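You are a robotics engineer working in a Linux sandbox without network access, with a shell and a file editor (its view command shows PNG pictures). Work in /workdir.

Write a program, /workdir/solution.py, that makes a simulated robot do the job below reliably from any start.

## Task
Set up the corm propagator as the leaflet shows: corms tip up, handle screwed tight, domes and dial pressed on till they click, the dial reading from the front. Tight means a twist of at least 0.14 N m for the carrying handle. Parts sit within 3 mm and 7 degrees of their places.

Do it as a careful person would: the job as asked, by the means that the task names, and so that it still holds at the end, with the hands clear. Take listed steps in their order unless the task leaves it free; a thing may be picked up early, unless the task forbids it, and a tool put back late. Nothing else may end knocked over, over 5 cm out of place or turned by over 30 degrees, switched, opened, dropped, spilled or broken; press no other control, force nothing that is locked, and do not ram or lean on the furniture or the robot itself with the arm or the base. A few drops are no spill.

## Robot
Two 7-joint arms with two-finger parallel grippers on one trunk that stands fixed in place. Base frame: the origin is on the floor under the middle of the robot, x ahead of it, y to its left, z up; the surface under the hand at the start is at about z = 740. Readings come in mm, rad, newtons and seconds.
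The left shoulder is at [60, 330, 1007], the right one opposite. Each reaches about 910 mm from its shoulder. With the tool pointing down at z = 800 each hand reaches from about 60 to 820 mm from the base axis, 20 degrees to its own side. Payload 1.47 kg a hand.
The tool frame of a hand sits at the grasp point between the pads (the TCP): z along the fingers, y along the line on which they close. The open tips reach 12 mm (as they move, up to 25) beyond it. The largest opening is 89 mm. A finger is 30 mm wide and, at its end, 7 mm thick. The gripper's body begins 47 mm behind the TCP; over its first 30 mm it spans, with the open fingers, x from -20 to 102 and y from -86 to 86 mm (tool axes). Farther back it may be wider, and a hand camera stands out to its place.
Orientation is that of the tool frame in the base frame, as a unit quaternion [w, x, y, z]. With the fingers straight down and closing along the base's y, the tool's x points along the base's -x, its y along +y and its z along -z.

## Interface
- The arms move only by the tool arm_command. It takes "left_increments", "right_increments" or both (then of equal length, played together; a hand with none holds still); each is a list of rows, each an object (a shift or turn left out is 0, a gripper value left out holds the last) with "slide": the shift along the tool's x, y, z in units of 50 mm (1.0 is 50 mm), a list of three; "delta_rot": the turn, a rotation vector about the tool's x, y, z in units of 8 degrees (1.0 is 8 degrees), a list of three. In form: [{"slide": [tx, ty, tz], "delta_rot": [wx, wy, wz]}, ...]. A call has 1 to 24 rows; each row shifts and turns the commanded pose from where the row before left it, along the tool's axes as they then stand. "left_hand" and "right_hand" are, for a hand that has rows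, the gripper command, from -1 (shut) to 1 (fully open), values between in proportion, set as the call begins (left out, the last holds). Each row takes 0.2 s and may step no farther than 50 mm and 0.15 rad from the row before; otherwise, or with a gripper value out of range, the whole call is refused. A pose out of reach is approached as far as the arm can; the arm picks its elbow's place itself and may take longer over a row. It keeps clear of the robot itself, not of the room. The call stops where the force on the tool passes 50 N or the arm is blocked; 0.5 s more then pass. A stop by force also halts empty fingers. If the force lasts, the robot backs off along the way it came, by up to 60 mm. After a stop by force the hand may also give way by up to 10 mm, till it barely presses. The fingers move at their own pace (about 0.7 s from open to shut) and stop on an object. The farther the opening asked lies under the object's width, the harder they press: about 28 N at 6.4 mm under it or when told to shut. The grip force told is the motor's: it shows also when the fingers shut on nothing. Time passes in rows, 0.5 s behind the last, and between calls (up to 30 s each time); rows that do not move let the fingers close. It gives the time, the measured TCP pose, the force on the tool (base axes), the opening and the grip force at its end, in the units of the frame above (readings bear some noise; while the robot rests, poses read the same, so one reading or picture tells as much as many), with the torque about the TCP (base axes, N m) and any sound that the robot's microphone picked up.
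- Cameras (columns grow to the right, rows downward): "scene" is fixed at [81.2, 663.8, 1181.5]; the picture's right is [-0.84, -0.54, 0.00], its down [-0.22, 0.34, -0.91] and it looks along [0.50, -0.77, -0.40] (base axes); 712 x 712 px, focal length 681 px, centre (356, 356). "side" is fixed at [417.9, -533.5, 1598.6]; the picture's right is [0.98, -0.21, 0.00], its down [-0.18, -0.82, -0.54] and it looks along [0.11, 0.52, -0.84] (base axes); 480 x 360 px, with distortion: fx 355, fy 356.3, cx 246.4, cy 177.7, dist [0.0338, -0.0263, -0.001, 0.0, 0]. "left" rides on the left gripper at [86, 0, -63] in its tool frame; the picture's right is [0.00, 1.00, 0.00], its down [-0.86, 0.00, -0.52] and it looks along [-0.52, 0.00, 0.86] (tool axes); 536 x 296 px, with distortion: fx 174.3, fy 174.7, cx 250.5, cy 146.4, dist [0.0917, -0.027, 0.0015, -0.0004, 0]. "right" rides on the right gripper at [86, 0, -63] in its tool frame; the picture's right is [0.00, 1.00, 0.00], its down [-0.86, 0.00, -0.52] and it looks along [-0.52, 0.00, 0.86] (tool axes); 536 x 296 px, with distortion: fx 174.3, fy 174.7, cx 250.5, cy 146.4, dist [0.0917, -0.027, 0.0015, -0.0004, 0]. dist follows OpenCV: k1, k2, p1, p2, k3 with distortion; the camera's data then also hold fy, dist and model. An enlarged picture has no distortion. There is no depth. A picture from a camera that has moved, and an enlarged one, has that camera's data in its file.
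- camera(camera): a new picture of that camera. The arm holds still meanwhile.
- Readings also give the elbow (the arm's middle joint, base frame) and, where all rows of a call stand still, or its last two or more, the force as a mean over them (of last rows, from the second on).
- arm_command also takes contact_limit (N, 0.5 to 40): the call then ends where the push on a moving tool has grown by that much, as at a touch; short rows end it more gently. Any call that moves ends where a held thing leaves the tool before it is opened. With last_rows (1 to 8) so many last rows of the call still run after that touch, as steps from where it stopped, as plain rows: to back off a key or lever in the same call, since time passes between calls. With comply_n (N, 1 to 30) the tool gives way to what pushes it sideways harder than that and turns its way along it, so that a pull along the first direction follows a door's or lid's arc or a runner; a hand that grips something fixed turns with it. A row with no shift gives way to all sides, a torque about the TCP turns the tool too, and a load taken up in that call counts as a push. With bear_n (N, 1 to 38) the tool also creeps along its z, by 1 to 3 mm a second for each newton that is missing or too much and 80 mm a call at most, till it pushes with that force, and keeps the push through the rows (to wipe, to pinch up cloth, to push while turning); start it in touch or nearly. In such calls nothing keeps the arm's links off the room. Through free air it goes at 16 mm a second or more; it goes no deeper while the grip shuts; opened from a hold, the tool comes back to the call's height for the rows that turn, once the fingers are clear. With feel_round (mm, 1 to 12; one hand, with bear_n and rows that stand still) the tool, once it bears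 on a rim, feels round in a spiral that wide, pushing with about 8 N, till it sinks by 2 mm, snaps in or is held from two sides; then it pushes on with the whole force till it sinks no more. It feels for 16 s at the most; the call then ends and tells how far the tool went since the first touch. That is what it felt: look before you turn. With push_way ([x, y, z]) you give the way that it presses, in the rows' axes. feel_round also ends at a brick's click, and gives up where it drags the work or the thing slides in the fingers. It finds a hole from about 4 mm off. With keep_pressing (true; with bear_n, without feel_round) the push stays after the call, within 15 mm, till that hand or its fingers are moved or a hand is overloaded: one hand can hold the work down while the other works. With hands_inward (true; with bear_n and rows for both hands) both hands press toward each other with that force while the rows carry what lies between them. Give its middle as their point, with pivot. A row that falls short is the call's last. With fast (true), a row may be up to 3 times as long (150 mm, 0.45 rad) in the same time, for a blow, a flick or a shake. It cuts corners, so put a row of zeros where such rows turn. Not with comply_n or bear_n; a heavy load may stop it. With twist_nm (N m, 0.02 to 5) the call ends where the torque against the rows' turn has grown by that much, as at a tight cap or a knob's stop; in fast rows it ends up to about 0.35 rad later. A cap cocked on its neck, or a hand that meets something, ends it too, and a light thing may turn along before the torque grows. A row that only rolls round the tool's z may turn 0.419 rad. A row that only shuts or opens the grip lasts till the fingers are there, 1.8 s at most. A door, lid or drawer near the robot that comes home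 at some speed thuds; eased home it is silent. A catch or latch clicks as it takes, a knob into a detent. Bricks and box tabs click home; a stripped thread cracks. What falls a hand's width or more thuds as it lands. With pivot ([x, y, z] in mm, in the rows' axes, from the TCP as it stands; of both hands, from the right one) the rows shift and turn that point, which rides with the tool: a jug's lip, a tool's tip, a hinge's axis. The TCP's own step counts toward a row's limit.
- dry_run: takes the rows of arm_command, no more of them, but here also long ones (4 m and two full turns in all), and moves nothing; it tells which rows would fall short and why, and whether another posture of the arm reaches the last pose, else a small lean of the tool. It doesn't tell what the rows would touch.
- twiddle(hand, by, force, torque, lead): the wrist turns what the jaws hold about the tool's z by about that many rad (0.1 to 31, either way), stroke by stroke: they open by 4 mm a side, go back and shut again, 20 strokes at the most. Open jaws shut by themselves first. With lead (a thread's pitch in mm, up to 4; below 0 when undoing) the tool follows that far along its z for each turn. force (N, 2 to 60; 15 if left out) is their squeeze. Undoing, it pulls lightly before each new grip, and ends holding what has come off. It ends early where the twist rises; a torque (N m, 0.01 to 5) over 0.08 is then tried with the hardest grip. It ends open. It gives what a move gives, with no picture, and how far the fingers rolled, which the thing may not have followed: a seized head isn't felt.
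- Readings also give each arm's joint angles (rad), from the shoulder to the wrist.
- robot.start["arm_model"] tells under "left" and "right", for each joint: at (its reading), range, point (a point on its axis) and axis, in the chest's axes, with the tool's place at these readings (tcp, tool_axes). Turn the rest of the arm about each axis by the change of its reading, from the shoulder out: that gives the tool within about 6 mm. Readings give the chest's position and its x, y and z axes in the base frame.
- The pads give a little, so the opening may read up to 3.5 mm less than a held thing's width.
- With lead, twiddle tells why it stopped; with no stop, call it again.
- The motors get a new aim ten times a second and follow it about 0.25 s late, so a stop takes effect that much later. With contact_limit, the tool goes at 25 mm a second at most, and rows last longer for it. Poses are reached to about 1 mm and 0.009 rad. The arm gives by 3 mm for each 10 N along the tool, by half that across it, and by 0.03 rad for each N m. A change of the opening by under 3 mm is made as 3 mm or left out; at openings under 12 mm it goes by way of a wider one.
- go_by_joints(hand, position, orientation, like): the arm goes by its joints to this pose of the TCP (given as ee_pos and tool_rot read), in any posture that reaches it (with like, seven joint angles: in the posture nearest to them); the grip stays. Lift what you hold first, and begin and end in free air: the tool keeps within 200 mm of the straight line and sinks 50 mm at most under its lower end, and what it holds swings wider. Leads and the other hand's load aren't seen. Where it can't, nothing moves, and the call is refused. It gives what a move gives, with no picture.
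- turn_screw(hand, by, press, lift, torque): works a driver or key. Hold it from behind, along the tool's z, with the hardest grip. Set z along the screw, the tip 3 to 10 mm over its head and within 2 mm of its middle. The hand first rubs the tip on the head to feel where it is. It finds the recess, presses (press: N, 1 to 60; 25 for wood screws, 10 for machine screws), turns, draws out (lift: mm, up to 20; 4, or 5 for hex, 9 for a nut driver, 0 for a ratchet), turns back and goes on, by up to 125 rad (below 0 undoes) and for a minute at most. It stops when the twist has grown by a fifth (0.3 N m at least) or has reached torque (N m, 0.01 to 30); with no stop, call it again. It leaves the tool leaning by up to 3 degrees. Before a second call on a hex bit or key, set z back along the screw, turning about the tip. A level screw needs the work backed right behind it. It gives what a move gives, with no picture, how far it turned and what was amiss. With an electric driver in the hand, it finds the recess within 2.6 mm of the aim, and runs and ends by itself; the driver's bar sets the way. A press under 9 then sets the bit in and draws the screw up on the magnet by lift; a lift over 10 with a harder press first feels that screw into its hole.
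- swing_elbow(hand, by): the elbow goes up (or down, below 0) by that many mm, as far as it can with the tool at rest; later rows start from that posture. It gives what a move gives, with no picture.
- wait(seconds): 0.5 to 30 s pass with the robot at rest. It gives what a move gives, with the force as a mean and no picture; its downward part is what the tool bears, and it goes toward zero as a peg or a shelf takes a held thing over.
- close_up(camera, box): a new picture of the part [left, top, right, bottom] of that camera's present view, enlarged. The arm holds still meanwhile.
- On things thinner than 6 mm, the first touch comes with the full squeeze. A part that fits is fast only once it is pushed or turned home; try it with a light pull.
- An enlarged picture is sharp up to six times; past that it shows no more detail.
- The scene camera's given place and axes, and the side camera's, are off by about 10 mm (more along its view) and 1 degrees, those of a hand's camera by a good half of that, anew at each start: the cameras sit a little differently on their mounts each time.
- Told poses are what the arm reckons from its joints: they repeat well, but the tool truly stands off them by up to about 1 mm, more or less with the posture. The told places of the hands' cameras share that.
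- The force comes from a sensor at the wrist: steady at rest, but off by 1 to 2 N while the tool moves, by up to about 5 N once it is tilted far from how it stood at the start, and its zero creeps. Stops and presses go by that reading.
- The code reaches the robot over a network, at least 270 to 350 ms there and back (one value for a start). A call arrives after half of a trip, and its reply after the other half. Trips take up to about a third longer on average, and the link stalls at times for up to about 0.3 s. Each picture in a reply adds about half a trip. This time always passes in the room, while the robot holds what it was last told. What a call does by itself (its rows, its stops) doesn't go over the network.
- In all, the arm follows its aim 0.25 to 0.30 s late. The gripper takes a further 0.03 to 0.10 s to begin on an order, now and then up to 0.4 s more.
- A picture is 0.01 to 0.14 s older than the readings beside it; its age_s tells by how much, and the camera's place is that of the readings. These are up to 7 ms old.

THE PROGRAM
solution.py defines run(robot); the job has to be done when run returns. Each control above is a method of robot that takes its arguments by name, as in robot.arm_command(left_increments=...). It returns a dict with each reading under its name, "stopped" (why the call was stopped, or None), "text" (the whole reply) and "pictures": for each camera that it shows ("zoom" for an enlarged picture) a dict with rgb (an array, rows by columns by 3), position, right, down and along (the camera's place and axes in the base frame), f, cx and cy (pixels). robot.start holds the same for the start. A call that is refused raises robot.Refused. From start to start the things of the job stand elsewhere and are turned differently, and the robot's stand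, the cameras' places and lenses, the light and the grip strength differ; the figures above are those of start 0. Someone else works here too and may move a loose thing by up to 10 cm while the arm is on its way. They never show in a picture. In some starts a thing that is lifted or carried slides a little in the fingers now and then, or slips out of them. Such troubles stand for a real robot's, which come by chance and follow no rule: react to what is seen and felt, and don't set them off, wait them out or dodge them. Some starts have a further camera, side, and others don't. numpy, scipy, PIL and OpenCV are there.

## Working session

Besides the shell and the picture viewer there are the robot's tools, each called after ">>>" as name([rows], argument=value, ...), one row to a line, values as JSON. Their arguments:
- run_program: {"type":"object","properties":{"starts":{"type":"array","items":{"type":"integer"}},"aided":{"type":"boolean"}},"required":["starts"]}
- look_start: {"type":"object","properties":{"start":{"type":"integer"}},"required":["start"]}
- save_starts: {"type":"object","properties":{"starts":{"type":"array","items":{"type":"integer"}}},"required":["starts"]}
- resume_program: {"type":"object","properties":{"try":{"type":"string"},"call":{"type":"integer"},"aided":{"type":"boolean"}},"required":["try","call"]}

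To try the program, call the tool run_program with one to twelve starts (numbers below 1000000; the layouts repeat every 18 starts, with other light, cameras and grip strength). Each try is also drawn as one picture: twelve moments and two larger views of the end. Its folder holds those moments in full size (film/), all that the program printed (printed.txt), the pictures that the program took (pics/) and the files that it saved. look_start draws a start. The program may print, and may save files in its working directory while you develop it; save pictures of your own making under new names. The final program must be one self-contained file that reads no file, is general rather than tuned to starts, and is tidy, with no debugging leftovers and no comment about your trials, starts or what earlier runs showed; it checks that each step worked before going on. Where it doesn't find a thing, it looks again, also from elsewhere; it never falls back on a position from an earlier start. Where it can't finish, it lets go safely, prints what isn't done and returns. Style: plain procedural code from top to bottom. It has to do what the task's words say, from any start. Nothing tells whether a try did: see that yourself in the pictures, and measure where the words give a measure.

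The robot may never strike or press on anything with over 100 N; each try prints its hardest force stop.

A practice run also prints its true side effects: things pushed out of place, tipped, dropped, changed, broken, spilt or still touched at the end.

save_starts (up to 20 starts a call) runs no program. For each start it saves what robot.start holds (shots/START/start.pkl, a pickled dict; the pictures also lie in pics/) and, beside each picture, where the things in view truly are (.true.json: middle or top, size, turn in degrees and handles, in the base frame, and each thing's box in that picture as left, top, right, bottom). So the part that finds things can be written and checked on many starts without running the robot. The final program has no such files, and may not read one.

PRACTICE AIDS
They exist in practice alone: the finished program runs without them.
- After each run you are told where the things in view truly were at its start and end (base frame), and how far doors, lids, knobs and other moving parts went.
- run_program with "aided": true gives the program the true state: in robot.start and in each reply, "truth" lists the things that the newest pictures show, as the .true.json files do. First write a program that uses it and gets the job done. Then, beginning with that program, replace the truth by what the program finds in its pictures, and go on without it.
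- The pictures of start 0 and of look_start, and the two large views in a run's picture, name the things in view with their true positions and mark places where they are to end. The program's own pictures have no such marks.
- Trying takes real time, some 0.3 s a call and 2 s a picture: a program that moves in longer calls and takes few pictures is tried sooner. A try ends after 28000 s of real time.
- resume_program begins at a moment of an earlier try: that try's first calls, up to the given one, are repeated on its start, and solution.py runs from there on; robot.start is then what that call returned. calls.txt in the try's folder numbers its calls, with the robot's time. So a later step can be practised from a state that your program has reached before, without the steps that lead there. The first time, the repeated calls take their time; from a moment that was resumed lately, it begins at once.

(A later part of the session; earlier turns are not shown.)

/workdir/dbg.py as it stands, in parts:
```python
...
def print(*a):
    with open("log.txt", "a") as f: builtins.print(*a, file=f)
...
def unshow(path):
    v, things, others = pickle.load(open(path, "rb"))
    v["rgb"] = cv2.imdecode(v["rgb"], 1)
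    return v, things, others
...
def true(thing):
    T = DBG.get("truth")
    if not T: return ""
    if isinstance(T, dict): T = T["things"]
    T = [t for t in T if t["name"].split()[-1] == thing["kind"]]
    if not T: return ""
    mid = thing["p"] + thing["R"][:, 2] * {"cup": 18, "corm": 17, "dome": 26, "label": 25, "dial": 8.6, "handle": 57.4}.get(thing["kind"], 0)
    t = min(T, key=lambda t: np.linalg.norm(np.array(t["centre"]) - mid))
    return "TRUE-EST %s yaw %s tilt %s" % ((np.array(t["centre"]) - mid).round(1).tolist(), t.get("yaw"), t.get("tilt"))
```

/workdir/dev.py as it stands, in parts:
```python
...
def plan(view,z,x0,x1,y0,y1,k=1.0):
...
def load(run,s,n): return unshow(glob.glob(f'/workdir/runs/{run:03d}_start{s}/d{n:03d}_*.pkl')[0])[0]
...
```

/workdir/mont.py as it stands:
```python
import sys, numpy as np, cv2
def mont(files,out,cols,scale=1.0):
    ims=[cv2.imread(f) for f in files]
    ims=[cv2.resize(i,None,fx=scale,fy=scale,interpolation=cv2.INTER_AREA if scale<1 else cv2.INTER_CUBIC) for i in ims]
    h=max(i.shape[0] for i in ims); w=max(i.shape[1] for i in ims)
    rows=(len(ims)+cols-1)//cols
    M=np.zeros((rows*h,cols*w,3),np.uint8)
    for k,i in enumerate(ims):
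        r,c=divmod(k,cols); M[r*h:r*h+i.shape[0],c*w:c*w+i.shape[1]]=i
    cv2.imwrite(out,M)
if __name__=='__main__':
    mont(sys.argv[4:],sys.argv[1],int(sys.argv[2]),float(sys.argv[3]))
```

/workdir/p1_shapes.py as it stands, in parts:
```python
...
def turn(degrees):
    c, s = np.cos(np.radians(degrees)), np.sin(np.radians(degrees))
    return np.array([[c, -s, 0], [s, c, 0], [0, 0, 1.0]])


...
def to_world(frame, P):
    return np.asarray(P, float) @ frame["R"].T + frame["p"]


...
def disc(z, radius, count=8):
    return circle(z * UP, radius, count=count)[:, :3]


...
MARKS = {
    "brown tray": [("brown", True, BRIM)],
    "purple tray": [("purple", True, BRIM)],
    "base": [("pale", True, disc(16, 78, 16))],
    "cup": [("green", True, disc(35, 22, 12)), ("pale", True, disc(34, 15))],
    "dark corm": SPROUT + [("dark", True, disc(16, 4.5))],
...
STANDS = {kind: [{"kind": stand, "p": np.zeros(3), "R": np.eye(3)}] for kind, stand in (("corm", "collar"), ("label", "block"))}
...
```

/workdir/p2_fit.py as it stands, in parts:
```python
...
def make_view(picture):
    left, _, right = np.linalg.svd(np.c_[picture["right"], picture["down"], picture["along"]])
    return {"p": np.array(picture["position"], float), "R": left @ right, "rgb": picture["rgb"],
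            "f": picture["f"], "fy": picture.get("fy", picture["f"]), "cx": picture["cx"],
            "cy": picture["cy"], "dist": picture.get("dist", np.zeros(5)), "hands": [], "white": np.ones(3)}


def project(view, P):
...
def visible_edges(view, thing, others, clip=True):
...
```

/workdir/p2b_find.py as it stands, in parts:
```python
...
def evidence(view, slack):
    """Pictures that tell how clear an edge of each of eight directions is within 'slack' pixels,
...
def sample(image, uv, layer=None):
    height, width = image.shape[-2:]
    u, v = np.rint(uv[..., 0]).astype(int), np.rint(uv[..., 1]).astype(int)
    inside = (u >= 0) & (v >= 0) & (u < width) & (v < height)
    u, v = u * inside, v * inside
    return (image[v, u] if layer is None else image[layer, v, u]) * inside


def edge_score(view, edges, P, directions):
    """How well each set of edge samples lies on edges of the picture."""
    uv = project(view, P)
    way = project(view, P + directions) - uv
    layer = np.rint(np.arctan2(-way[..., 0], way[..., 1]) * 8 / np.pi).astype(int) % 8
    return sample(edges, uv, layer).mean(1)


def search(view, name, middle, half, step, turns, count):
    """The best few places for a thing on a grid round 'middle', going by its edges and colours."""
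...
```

>>> run_program(starts=[23])

```text
start 23: the program ran to its end; ended at 62 s after 30 calls; force stops 0; side effects: none; picture: runs/026_start23/film.png
truly, at the start (base frame, mm): propagator base middle [676.0, 135.0, 756.0], turned -84.0 degrees; green cup middle [677.0, 465.0, 762.0], turned -90.0 degrees; dark corm middle [585.0, 498.0, 761.0], turned -90.0 degrees; black corm label middle [560.0, -85.0, 769.0], turned -90.0 degrees; green cup middle [677.0, 375.0, 762.0], turned -90.0 degrees; pale corm middle [585.0, 446.0, 761.0], turned -90.0 degrees; white corm label middle [603.0, -85.0, 769.0], turned -90.0 degrees; green cup middle [760.0, 465.0, 762.0], turned -90.0 degrees; dark corm middle [585.0, 342.0, 761.0], turned -90.0 degrees; black corm label middle [560.0, -150.0, 769.0], turned -90.0 degrees; green cup middle [781.0, 325.0, 762.0], turned -28.0 degrees; pale corm middle [585.0, 394.0, 761.0], turned -90.0 degrees; white corm label middle [603.0, -150.0, 769.0], turned -90.0 degrees; clear dome middle [685.0, -103.0, 770.0], turned -77.0 degrees; clear dome middle [677.0, -205.0, 770.0], turned -90.0 degrees; clear dome middle [760.0, -115.0, 770.0], turned -90.0 degrees
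truly, at the end (base frame, mm): propagator base middle [676.0, 135.0, 756.0], turned -84.0 degrees; green cup middle [677.0, 465.0, 762.0], turned -90.0 degrees; dark corm middle [585.0, 498.0, 761.0], turned -90.0 degrees; black corm label middle [560.0, -85.0, 769.0], turned -90.0 degrees; green cup middle [677.0, 375.0, 762.0], turned -90.0 degrees; pale corm middle [585.0, 446.0, 761.0], turned -90.0 degrees; white corm label middle [603.0, -85.0, 769.0], turned -90.0 degrees; green cup middle [760.0, 465.0, 762.0], turned -90.0 degrees; dark corm middle [585.0, 342.0, 761.0], turned -90.0 degrees; black corm label middle [560.0, -150.0, 769.0], turned -90.0 degrees; green cup middle [781.0, 325.0, 762.0], turned -28.0 degrees; pale corm middle [585.0, 394.0, 761.0], turned -90.0 degrees; white corm label middle [603.0, -150.0, 769.0], turned -90.0 degrees; clear dome middle [685.0, -103.0, 770.0], turned -77.0 degrees; clear dome middle [677.0, -205.0, 770.0], turned -90.0 degrees; clear dome middle [760.0, -115.0, 770.0], turned -90.0 degrees
```

```bash
cd /workdir && cut -c1-330 runs/026_start23/trace.txt | tr -d "'" | head -22
```

```text
0.0 (left, [408.5, 217.9, 1080.0], [9.9, 371.1, 1298.1], [0.538, -0.389, -0.182, 2.094, -0.068, 1.429, -2.763]) (right, [303.8, -493.9, 1076.7], [-36.0, -242.3, 1274.1], [-0.709, -0.632, 0.082, 2.283, 0.049, 1.491, 2.494]) []
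2.5 (left, [340.2, 430.1, 1010.0], [-82.0, 370.6, 1266.1], [0.147, -0.681, -0.379, 2.463, -0.243, 1.333, -2.368]) (right, [303.9, -493.9, 1076.7], [-36.0, -242.3, 1274.1], [-0.709, -0.632, 0.082, 2.283, 0.049, 1.491, 2.494]) []
8.1 (left, [340.3, 429.9, 1010.0], [-82.0, 370.6, 1266.1], [0.147, -0.679, -0.379, 2.463, -0.243, 1.333, -2.368]) (right, [324.4, -458.0, 1038.6], [-90.0, -363.2, 1261.9], [0.086, -0.705, -0.387, 2.389, -0.253, 1.426, -0.131]) []
13.5 (left, [340.3, 429.9, 1010.1], [-82.0, 370.6, 1266.1], [0.147, -0.679, -0.379, 2.463, -0.243, 1.333, -2.368]) (right, [338.6, -431.4, 1011.0], [-84.0, -478.0, 1222.0], [0.635, -0.895, -0.691, 2.44, -0.539, 1.482, -1.988]) [hardest press of base, trunk or arm so far: 53 N]
16.6 (left, [381.1, 62.4, 1039.7], [53.9, 335.0, 1304.9], [0.691, -0.204, 0.002, 2.049, 0.003, 1.3, -2.585]) (right, [338.5, -431.3, 1011.1], [-84.0, -478.0, 1222.0], [0.635, -0.895, -0.693, 2.44, -0.539, 1.482, -1.986]) [hardest press of base, trunk or arm so far: 53 N]
18.8 (left, [490.2, 49.2, 1029.2], [133.1, 280.9, 1290.9], [0.627, 0.122, -0.052, 1.714, 0.009, 1.307, -2.704]) (right, [338.5, -431.3, 1011.0], [-84.0, -478.0, 1222.0], [0.635, -0.895, -0.693, 2.44, -0.539, 1.482, -1.986]) [hardest press of base, trunk or arm so far: 53 N]
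24.7 (left, [641.6, 137.6, 932.9], [221.1, 262.1, 1247.9], [0.438, 0.452, -0.136, 1.559, 0.035, 1.056, -2.78]) (right, [338.5, -431.3, 1011.0], [-84.0, -478.0, 1222.0], [0.635, -0.895, -0.691, 2.44, -0.539, 1.482, -1.986]) [hardest press of base, trunk or arm so far: 53 N]
28.4 (left, [549.1, 363.2, 1049.0], [123.1, 331.0, 1298.0], [0.225, 0.038, -0.298, 1.763, 0.01, 1.344, -2.717]) (right, [338.6, -431.1, 1011.0], [-84.0, -478.0, 1222.0], [0.635, -0.895, -0.691, 2.44, -0.538, 1.482, -1.986]) [hardest press of base, trunk or arm so far: 53 N]
31.4 (left, [340.4, 429.2, 1009.8], [-80.0, 362.0, 1268.1], [0.101, -0.668, -0.346, 2.463, -0.215, 1.326, -2.393]) (right, [338.5, -431.2, 1011.0], [-84.0, -478.0, 1222.0], [0.635, -0.895, -0.691, 2.44, -0.538, 1.482, -1.986]) [hardest press of base, trunk or arm so far: 53 N]
34.7 (left, [340.6, 429.4, 1009.9], [-80.0, 362.0, 1268.1], [0.101, -0.667, -0.346, 2.463, -0.215, 1.326, -2.395]) (right, [385.0, -22.9, 1040.2], [88.9, -328.8, 1302.9], [1.349, -0.126, -0.559, 1.946, -0.066, 1.306, -2.532]) [hardest press of base, trunk or arm so far: 53 N]
36.9 (left, [340.6, 429.5, 1009.9], [-80.0, 362.0, 1268.1], [0.101, -0.667, -0.347, 2.463, -0.215, 1.326, -2.395]) (right, [493.1, -0.3, 1029.5], [132.1, -226.9, 1276.9], [1.229, 0.284, -0.681, 1.571, 0.183, 1.354, -2.819]) [hardest press of base, trunk or arm so far: 53 N]
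42.8 (left, [340.5, 429.6, 1009.9], [-80.0, 362.0, 1268.1], [0.101, -0.667, -0.347, 2.463, -0.215, 1.326, -2.395]) (right, [609.8, 93.9, 929.3], [230.8, -142.9, 1162.9], [0.932, 0.86, -0.513, 0.984, 0.368, 1.297, -2.922]) [hardest press of base, trunk or arm so far: 53 N]
46.6 (left, [340.5, 429.4, 1009.8], [-80.0, 362.0, 1268.1], [0.101, -0.667, -0.347, 2.463, -0.216, 1.326, -2.395]) (right, [531.2, -145.4, 1049.7], [126.2, -279.1, 1293.0], [1.127, 0.133, -0.812, 1.691, 0.099, 1.363, -2.779]) [hardest press of base, trunk or arm so far: 53 N]
49.0 (left, [340.6, 429.5, 1009.9], [-80.0, 362.0, 1268.1], [0.101, -0.667, -0.347, 2.463, -0.215, 1.326, -2.395]) (right, [553.0, -153.0, 1049.7], [109.0, -310.9, 1300.1], [1.173, 0.0, -0.792, 1.861, -0.099, 1.094, -2.649]) [hardest press of base, trunk or arm so far: 53 N]
50.8 (left, [340.6, 429.5, 1009.9], [-80.0, 362.0, 1268.1], [0.101, -0.667, -0.347, 2.463, -0.215, 1.326, -2.395]) (right, [553.5, -152.5, 994.6], [113.1, -301.1, 1298.1], [1.15, 0.038, -0.782, 1.986, -0.075, 0.941, -2.658]) [hardest press of base, trunk or arm so far: 53 N]
54.3 (left, [340.6, 429.5, 1009.9], [-80.0, 362.0, 1268.1], [0.101, -0.667, -0.347, 2.463, -0.216, 1.326, -2.395]) (right, [553.0, -152.9, 1010.1], [112.0, -305.0, 1299.1], [1.148, 0.021, -0.777, 1.955, -0.087, 0.983, -2.653]) [hardest press of base, trunk or arm so far: 53 N]
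57.1 (left, [340.7, 429.3, 1009.8], [-80.0, 362.0, 1268.1], [0.101, -0.667, -0.346, 2.463, -0.215, 1.326, -2.395]) (right, [339.2, -429.6, 1010.4], [-82.9, -472.0, 1225.9], [0.614, -0.876, -0.689, 2.436, -0.51, 1.468, -2.082]) [hardest press of base, trunk or arm so far: 53 N]
59.6 (left, [567.4, 365.0, 1009.0], [104.1, 334.0, 1301.0], [0.302, -0.031, -0.332, 2.005, -0.12, 0.986, -2.625]) (right, [339.6, -429.4, 1010.4], [-82.9, -472.0, 1225.9], [0.616, -0.874, -0.689, 2.436, -0.51, 1.468, -2.082]) [hardest press of base, trunk or arm so far: 53 N]
61.0 (left, [566.7, 364.8, 993.9], [105.0, 334.1, 1301.0], [0.3, -0.024, -0.332, 2.046, -0.126, 0.939, -2.618]) (right, [339.6, -429.4, 1010.4], [-82.9, -472.0, 1225.9], [0.616, -0.874, -0.689, 2.436, -0.51, 1.468, -2.082]) [hardest press of base, trunk or arm so far: 53 N]
```

```bash
cd /workdir && cat > t1.py <<'E'
from dev import *
s=pickle.load(open('shots/5/start.pkl','rb'))
ims=[]
for c in ('scene','right'):
    v=make_view(s['pictures'][c])
    im=plan(v,0,-600,1200,-1400,400,0.4)
    ims.append(im)
ims.append(cv2.resize(s['pictures']['scene']['rgb'][...,::-1],(720,720)))
print(s['right_ee_pos'],s['right_elbow'], s['pictures'].keys())
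cv2.imwrite('v/s.png',cv2.resize(np.hstack(ims),None,fx=.8,fy=.8,interpolation=cv2.INTER_AREA))
for i in range(18):
    s=pickle.load(open(f'shots/{i}/start.pkl','rb'))
    print(i,[(np.round(s[h+'_ee_pos']).astype(int).tolist(),np.round(s[h+'_elbow']).astype(int).tolist(),s[h+'_joint angles'][6]) for h in ('left','right')])
E
python3 t1.py
```

```text
(no output)
```

View /workdir/v/s.png

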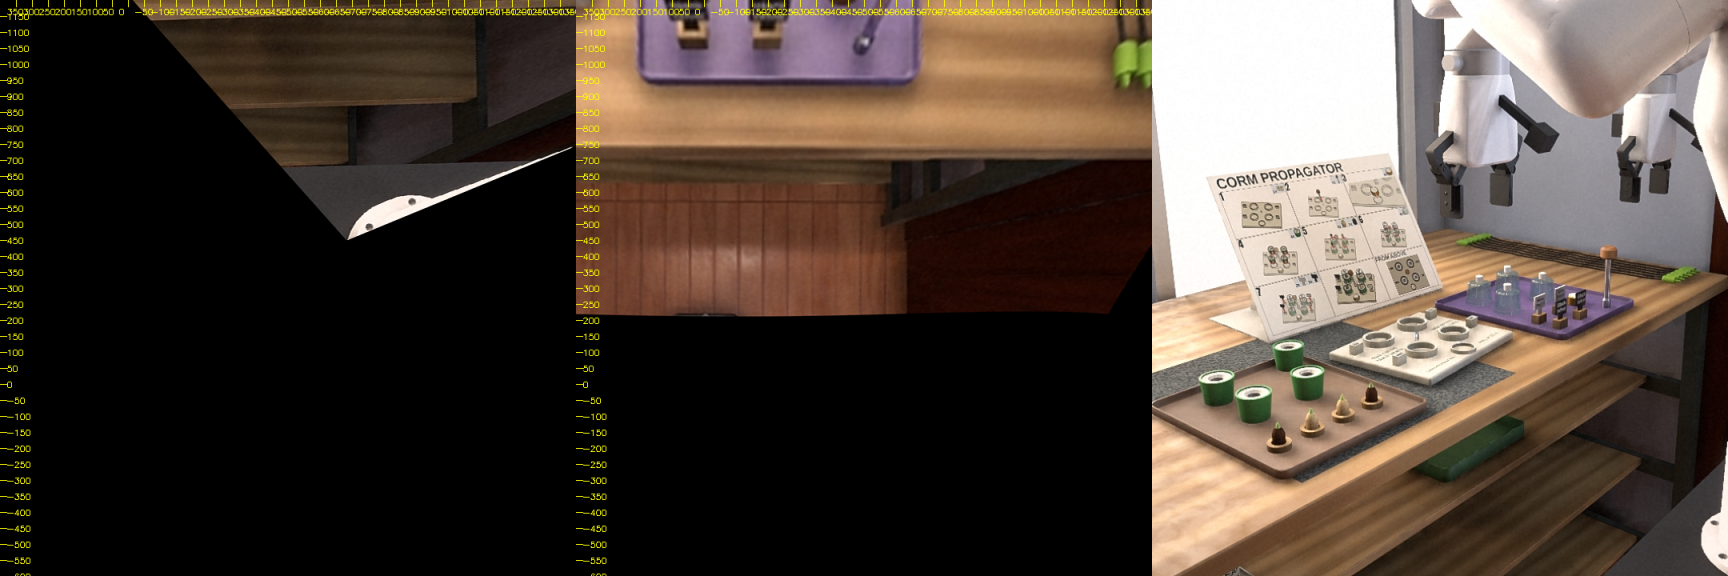

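```bash
cd /workdir && echo 'from builtins import print' >> dev.py && python3 t1.py; cat > t2.py <<'E'
import re,glob,numpy as np
for d in ('025_start20','025_start22','025_start31','025_start23'):
    j=[float(m.group(1)) for m in re.finditer(r'j3,7 ([-0-9.]+)',open(f'runs/{d}/printed.txt').read())]
    print(d,np.percentile(j,[0,5,50,95,100]), open(f'runs/{d}/printed.txt').read().count('unwound'))
E
python3 t2.py
```

```text
[442.1, -136.1, 986.4] [77.0, -343.9, 1304.0] dict_keys(['scene', 'right', 'left', 'side'])
0 [([434, 162, 1065], [51, 353, 1304], -2.667), ([361, -151, 1088], [29, -417, 1290], -2.438)]
1 [([528, 230, 1002], [114, 319, 1300], -2.932), ([384, -76, 1064], [52, -344, 1304], -2.463)]
2 [([459, 194, 991], [92, 405, 1293], -2.564), ([424, -184, 1019], [84, -441, 1282], -2.429)]
3 [([373, 121, 1079], [46, 394, 1297], -2.416), ([305, -647, 1057], [18, -331, 1302], 2.327)]
4 [([434, 160, 1070], [52, 352, 1304], -2.665), ([464, -261, 999], [130, -525, 1221], -2.349)]
5 [([462, 268, 1024], [110, 506, 1242], -2.438), ([442, -136, 986], [77, -344, 1304], -2.611)]
6 [([427, 180, 1018], [43, 361, 1303], -2.688), ([485, -305, 1031], [73, -419, 1291], -2.817)]
7 [([449, 225, 1024], [75, 429, 1287], -2.581), ([478, -128, 997], [97, -311, 1302], -2.695)]
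8 [([486, 223, 1005], [117, 437, 1279], -2.538), ([442, -137, 1026], [74, -349, 1304], -2.602)]
9 [([420, 195, 1020], [32, 370, 1301], -2.7), ([434, -161, 1014], [91, -413, 1291], -2.452)]
10 [([461, 198, 1081], [74, 377, 1301], -2.677), ([440, -142, 1037], [94, -390, 1297], -2.477)]
11 [([437, 152, 1006], [61, 345, 1304], -2.658), ([416, -204, 1015], [76, -462, 1273], -2.416)]
12 [([463, 242, 1027], [77, 425, 1288], -2.637), ([374, -578, 1082], [0, -377, 1295], 2.69)]
13 [([488, 251, 999], [93, 406, 1293], -2.712), ([290, -512, 988], [-31, -235, 1274], 2.419)]
14 [([478, 127, 1053], [94, 313, 1302], -2.69), ([461, -231, 1002], [110, -474, 1263], -2.442)]
15 [([466, 199, 991], [70, 342, 1304], -2.784), ([422, -190, 1061], [83, -448, 1279], -2.426)]
16 [([378, 101, 1073], [38, 359, 1302], -2.485), ([418, -198, 1050], [79, -457, 1276], -2.417)]
17 [([428, 176, 1063], [42, 361, 1303], -2.681), ([474, -129, 1021], [91, -314, 1303], -2.693)]
025_start20 [-2.878  -0.9658 -0.164   0.5428  2.3   ] 2
025_start22 [-2.862 -1.169 -0.236  0.977  2.101] 2
025_start31 [-1.248  -0.884  -0.077   0.3692  0.534 ] 0
025_start23 [-2.852   -1.60015 -0.5775   0.50125  0.628  ] 0
```

```bash
cd /workdir && grep -E "pale corm|missing" runs/025_start20/printed.txt | cut -c1-100 | sed -n '1,8p;14,34p'; grep -h -E "^carried" runs/025_start{20,22,23,31}/printed.txt | awk '{print $2,$11,$12,$13,$14,$15,$16,$17,$18,$19,$20,$21,$22,$23,$24,$25,$26}' | sed 's/yaw [-0-9.]*//; s/TRUE-EST/T/' | cut -c1-75 | paste - - | column -t -s$'\t'
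```

```text
    pale corm [465. 301. 744.] 0.19 0.71 False 2
    missing pale corm 2
    missing pale corm 2
    pale corm [465. 301. 744.] 0.19 0.67 False 2
    missing pale corm 2
    pale corm [467. 352. 744.] 0.19 0.67 False 2
    missing pale corm 2
    missing pale corm 2
    missing pale corm 2
    pale corm [466. 303. 744.] 0.19 0.84 False 2
    pale corm [469. 355. 744.] 0.19 0.86 False 2
    missing pale corm 2
    pale corm [466. 304. 744.] 0.23 0.97 False 2
    pale corm [468. 356. 744.] 0.22 0.92 False 2
    missing pale corm 2
    missing pale corm 2
    pale corm [466. 300. 744.] 0.19 0.64 False 2
    missing pale corm 2
    pale corm [466. 303. 744.] 0.21 0.89 False 2
    missing pale corm 2
    pale corm [466. 303. 744.] 0.23 0.91 False 2
    pale corm [469. 351. 744.] 0.21 0.70 False 2
    missing pale corm 2
SKIPPED pale corm
    missing pale corm 2
===== pale corm [ 45. -42.  41.] 629.8
    pale corm [469. 355. 744.] 0.19 0.86 False 2
    missing pale corm 2
    pale corm [469. 355. 744.] 0.19 0.88 False 2bash: column: command not found
```

```bash
cd /workdir && python3 -c "
from mont import mont
import glob
g=lambda s:sorted(glob.glob(f'runs/025_start{s}/d*_survey.jpg'))
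mont([g(20)[i] for i in (8,10,11,12)]+[g(23)[1],g(18)[1]],'v/s.png',2,0.9)"
```

```text
(no output)
```

View /workdir/v/s.png

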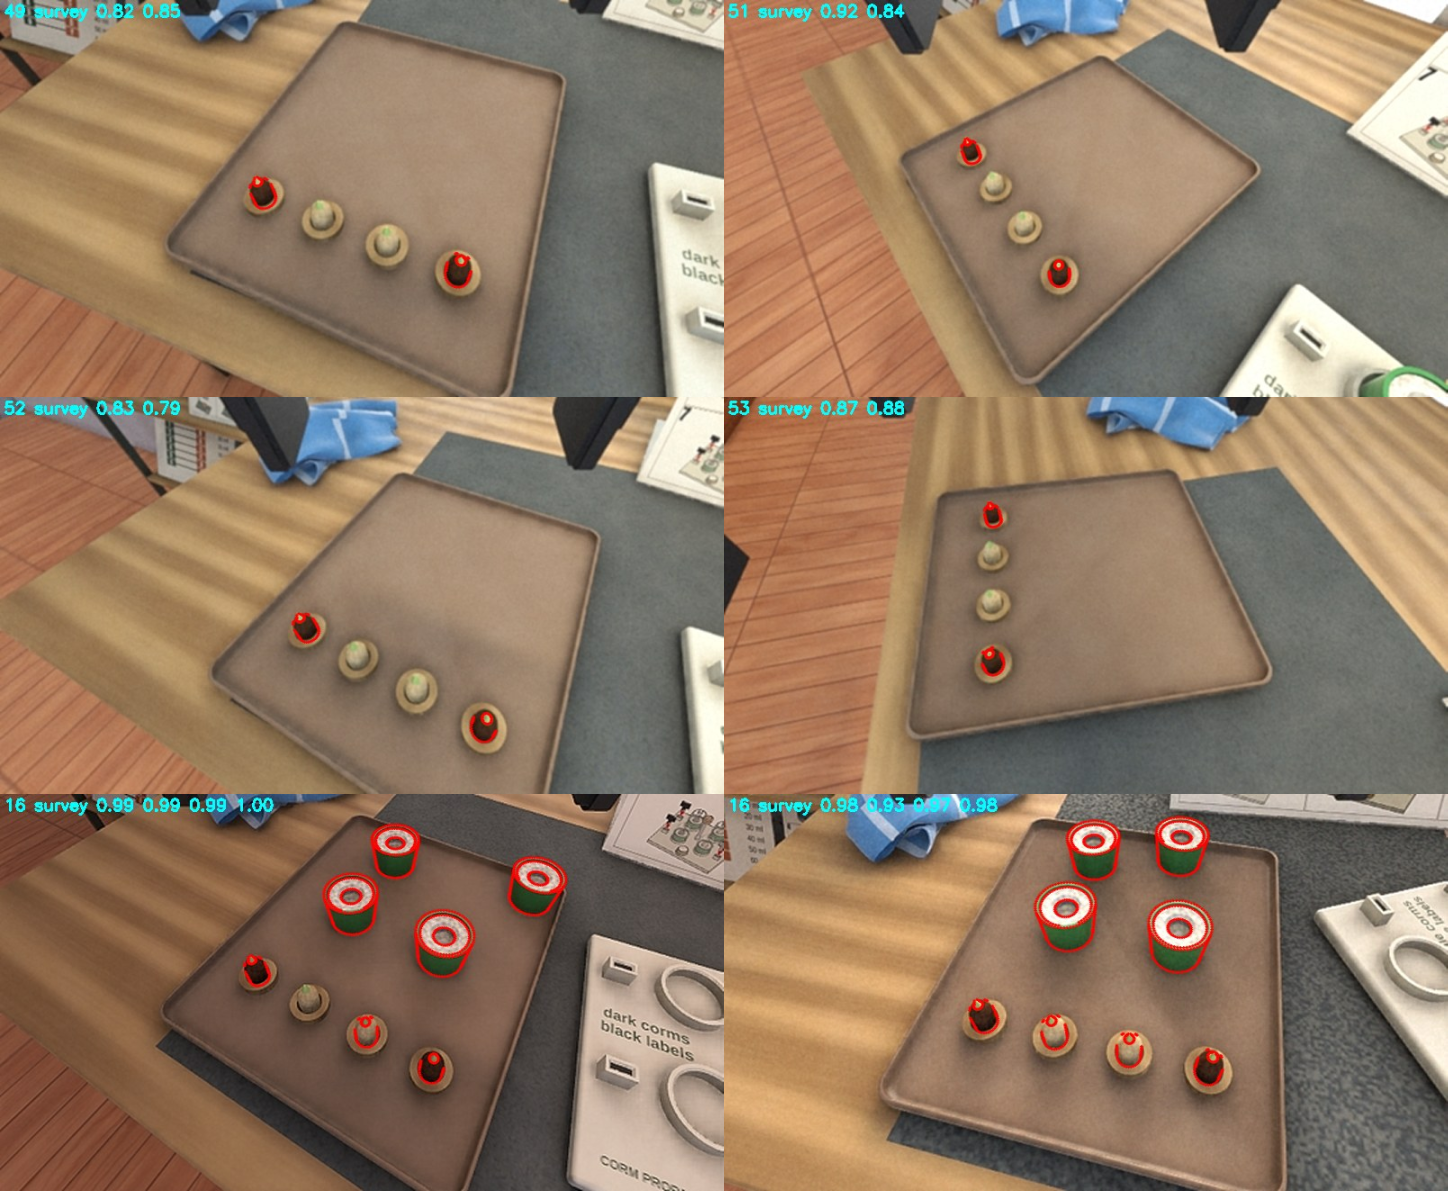

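```bash
cd /workdir && cat > t1.py <<'E'
from dev import *
import json
def truth(s):
    T={}
    for f in glob.glob(f'shots/{s%18}/pics/*.true.json'):
        for t in json.load(open(f))['things']: T[(t['name'],tuple(t['centre']))]=t
    return list(T.values())
for s,run in ((18,25),(19,25),(20,25),(22,25),(23,25),(31,25),(10,22)):
    f=sorted(glob.glob(f'runs/{run:03d}_start{s}/d*_survey.pkl'))[1]
    v,th,_=unshow(f)
    edges,col=evidence(v,max(1,0.6*3*v['f']/300))
    for t in truth(s):
        if t['name']!='pale corm': continue
        c=search(v,'pale corm',np.r_[t['centre'][:2],744],(3,3),1,[turn(0)],1)[0]
        out=[]
        for parts in ([],STANDS['corm']):
            E=visible_edges(v,dict(c,parts=parts),[]); out.append(edge_score(v,edges,E[None,:,:3],E[None,:,3:6])[0])
        sh=[sample(col[k],project(v,to_world(c,P))).mean() for k,w,P in MARKS['pale corm']]
        rgb=np.array([sample(v['rgb'][...,k],project(v,to_world(c,disc(16,4.5)))).mean() for k in range(3)])/v['white']
        rc=np.array([sample(v['rgb'][...,k],project(v,to_world(c,disc(8,12.5)))).mean() for k in range(3)])/v['white']
        print(s,'%.2f'%c['score'],np.round(out,2),np.round(sh,2),np.log(rgb[:2]/rgb[1:]).round(2),np.log(rc[:2]/rc[1:]).round(2),(rgb.max()/np.median((v['rgb']/v['white']).max(2))).round(2))
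E
python3 t1.py;  grep -h -E "^carried" runs/025_start{20,22,23,31}/printed.txt | sed -e 's/carried \([a-z]*\) .* match \([0-9.]*\)[^ ]* slid/\1 \2/' -e 's/TRUE-EST/T/; s/yaw [-0-9.]*//' | cut -c1-66 | paste - -
```

```text
18 0.35 [0.68 0.78] [0.98 0.   0.   0.5 ] [0.08 0.2 ] [0.15 0.29] 1.23
18 0.42 [0.71 0.8 ] [0.99 0.   0.   0.56] [0.07 0.21] [0.14 0.29] 1.21
19 0.37 [0.63 0.72] [0.86 0.   0.   0.69] [0.09 0.22] [0.15 0.3 ] 1.18
19 0.40 [0.67 0.77] [1.   0.   0.   0.56] [0.08 0.23] [0.16 0.26] 1.11
20 0.21 [0.67 0.76] [0.89 0.   0.   0.19] [0.03 0.17] [0.09 0.28] 1.28
20 0.23 [0.66 0.76] [0.9  0.   0.   0.25] [0.02 0.21] [0.14 0.25] 1.24
22 0.33 [0.65 0.75] [0.95 0.   0.   0.56] [0.08 0.21] [0.15 0.28] 1.14
22 0.47 [0.7  0.77] [0.93 0.   0.   0.72] [0.09 0.22] [0.14 0.27] 1.12
23 0.39 [0.72 0.8 ] [0.97 0.   0.   0.47] [0.05 0.21] [0.14 0.31] 1.23
23 0.37 [0.72 0.79] [0.99 0.   0.   0.4 ] [0.05 0.23] [0.16 0.28] 1.16
31 0.32 [0.59 0.68] [0.99 0.   0.   0.58] [0.1  0.18] [0.11 0.25] 1.18
31 0.39 [0.69 0.76] [0.96 0.   0.   0.49] [0.07 0.23] [0.12 0.21] 1.12
10 0.46 [0.63 0.71] [1.   0.   0.   0.88] [0.11 0.23] [0.1  0.23] 1.16
10 0.54 [0.69 0.74] [0.98 0.   0.   0.83] [0.1  0.24] [0.12 0.19] 1.11
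handle 0.95 [ 0.4  0.1 -0. ] 	dial 0.88 [-0.2  0.   0. ] 
cup 0.97 [ 0.1 -0.2  0. ] T [0.9, -0.2, -0.3]  tilt 0	cup 1.00 [-0.4 -0.2  0.1] T [-0.2, 0.6, -0.1]  tilt 1
cup 0.96 [-0.1  0.1  0. ] T [0.1, 0.1, 0.9]  tilt 1	cup 0.95 [0.2 0.1 0. ] T [-0.4, 1.0, -0.4]  tilt 0
corm 0.81 [-1.7  0.4  0. ] T [0.5, -0.3, 0.5]  tilt 0	corm 0.84 [-1.4  0.  -0. ] T [-0.5, -0.3, 0.9]  tilt 0
dome 0.84 [-0.1  0.4 -0. ] T [-0.5, -0.1, -0.3]  tilt 0	dome 0.87 [-0.1 -0.4 -0. ] T [-0.3, -0.8, 0.8]  tilt 1
dome 0.85 [ 0.  -0.1 -0. ] T [82.7, 1.6, -43.4]  tilt 0	dome 0.85 [-0.2  0.4 -0. ] T [-0.5, -0.7, 0.0]  tilt 1
label 0.88 [-0.8  0.   0. ] T [-0.1, 0.4, 0.8]  tilt 0	label 0.94 [-1.3  0.  -0. ] T [-0.3, 0.3, -0.0]  tilt 0
label 0.84 [-0.5  0.  -0. ] T [0.0, -0.5, 0.1]  tilt 0	label 0.94 [-0.5  0.1  0. ] T [-0.3, -0.1, -0.1]  tilt 0
handle 0.90 [-0.7 -0.2 -0. ] 	dial 0.89 [ 0.5 -0.   0. ] 
cup 1.00 [ 0.2  0.  -0. ] T [-0.6, 0.1, 0.7]  tilt 0	cup 0.94 [-0.9 -0.1  0.1] T [-0.7, -0.9, 0.1]  tilt 0
cup 0.94 [-0.7  0.2  0.1] T [-0.5, 0.4, 0.4]  tilt 0	cup 0.93 [-0.2  0.   0. ] T [-0.4, 0.4, -0.1]  tilt 0
corm 0.92 [-0.7  0.2 -0.1] T [-0.1, -0.2, 0.8]  tilt 1	corm 0.71 [-1.4  0.1 -0. ] T [-0.2, -0.6, 0.1]  tilt 0
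corm 0.79 [-1.1  0.  -0. ] T [0.1, -0.3, 0.2]  tilt 0	corm 0.67 [-0.8 -0.2  0. ] T [-0.6, 0.5, 0.2]  tilt 1
dome 0.86 [-0.3  0.1 -0.1] T [-0.2, -0.0, -0.4]  tilt 0	dome 0.86 [-0.1  0.1 -0. ] T [-0.3, -0.7, -0.2]  tilt 0
dome 0.80 [ 0.   0.1 -0. ] T [-0.3, -0.9, 0.6]  tilt 0	dome 0.84 [-1.  -0.4  0.1] T [85.6, -2.2, -46.7]  tilt 0
label 0.95 [-0.4 -0.1 -0. ] T [0.3, -0.6, 0.4]  tilt 0	label 0.93 [-0.7  0.1  0.2] T [0.2, -0.1, -3.3]  tilt 2
label 0.84 [ 0.2  0.1 -0.1] T [0.3, -0.8, -3.3]  tilt 2	label 0.86 [ 0.8 -0.1 -0.2] T [0.3, -0.4, -3.4]  tilt 2
label 0.84 [ 2.2  0.1 -0.6] T [0.3, -0.0, -3.2]  tilt 2	handle 0.92 [ 0.2 -0.1 -0. ] 
dial 0.66 [ 2.2 -0.4  0. ] 	cup 0.98 [-0.4  0.2 -0. ] T [-0.9, -0.3, 0.8]  tilt 1
cup 0.98 [-0.5  0.2 -0. ] T [-0.7, 0.2, 0.3]  tilt 0	handle 0.93 [ 0.2 -0.3 -0. ] 
dial 0.92 [-0.5  0.1  0. ] 	cup 0.96 [-0.6  0.   0. ] T [0.0, 0.5, 0.1]  tilt 1
cup 0.99 [-0.3  0.1  0. ] T [0.6, 0.1, 0.3]  tilt 0	cup 0.98 [-0.2  0.  -0. ] T [-0.5, -0.2, 0.6]  tilt 0
cup 0.97 [-0.1  0.1  0. ] T [0.0, 0.0, 0.4]  tilt 0	corm 0.73 [-1.5  0.2 -0. ] T [-0.2, -0.3, 0.2]  tilt 1
corm 0.84 [-1.6  0.2  0. ] T [0.1, -0.1, 0.5]  tilt 0	corm 0.84 [-1.1 -0.2 -0. ] T [-0.4, -0.3, 0.5]  tilt 1
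corm 0.93 [-1.  -0.5  0. ] T [-0.6, -0.1, -0.1]  tilt 2	dome 0.85 [-0.3  0.  -0. ] T [-0.1, -0.0, -0.2]  tilt 0
dome 0.88 [-0.5 -0.2  0. ] T [0.2, -0.2, -0.2]  tilt 1	dome 0.90 [ 0.3  0.  -0. ] T [84.3, 2.4, -44.7]  tilt 0
dome 0.80 [ 0.  -0.1 -0. ] T [-0.2, -0.3, 0.2]  tilt 0	label 0.81 [-0.4 -0.2 -0. ] T [0.1, 0.3, -0.1]  tilt 0
label 0.95 [-0.6 -0.1  0. ] T [-0.2, 0.2, -0.4]  tilt 0	label 0.87 [-0.1 -0.1  0. ] T [-0.4, -0.0, 0.4]  tilt 0
label 0.94 [-0.4  0.  -0. ] T [-0.2, 0.6, -0.1]  tilt 0	
```

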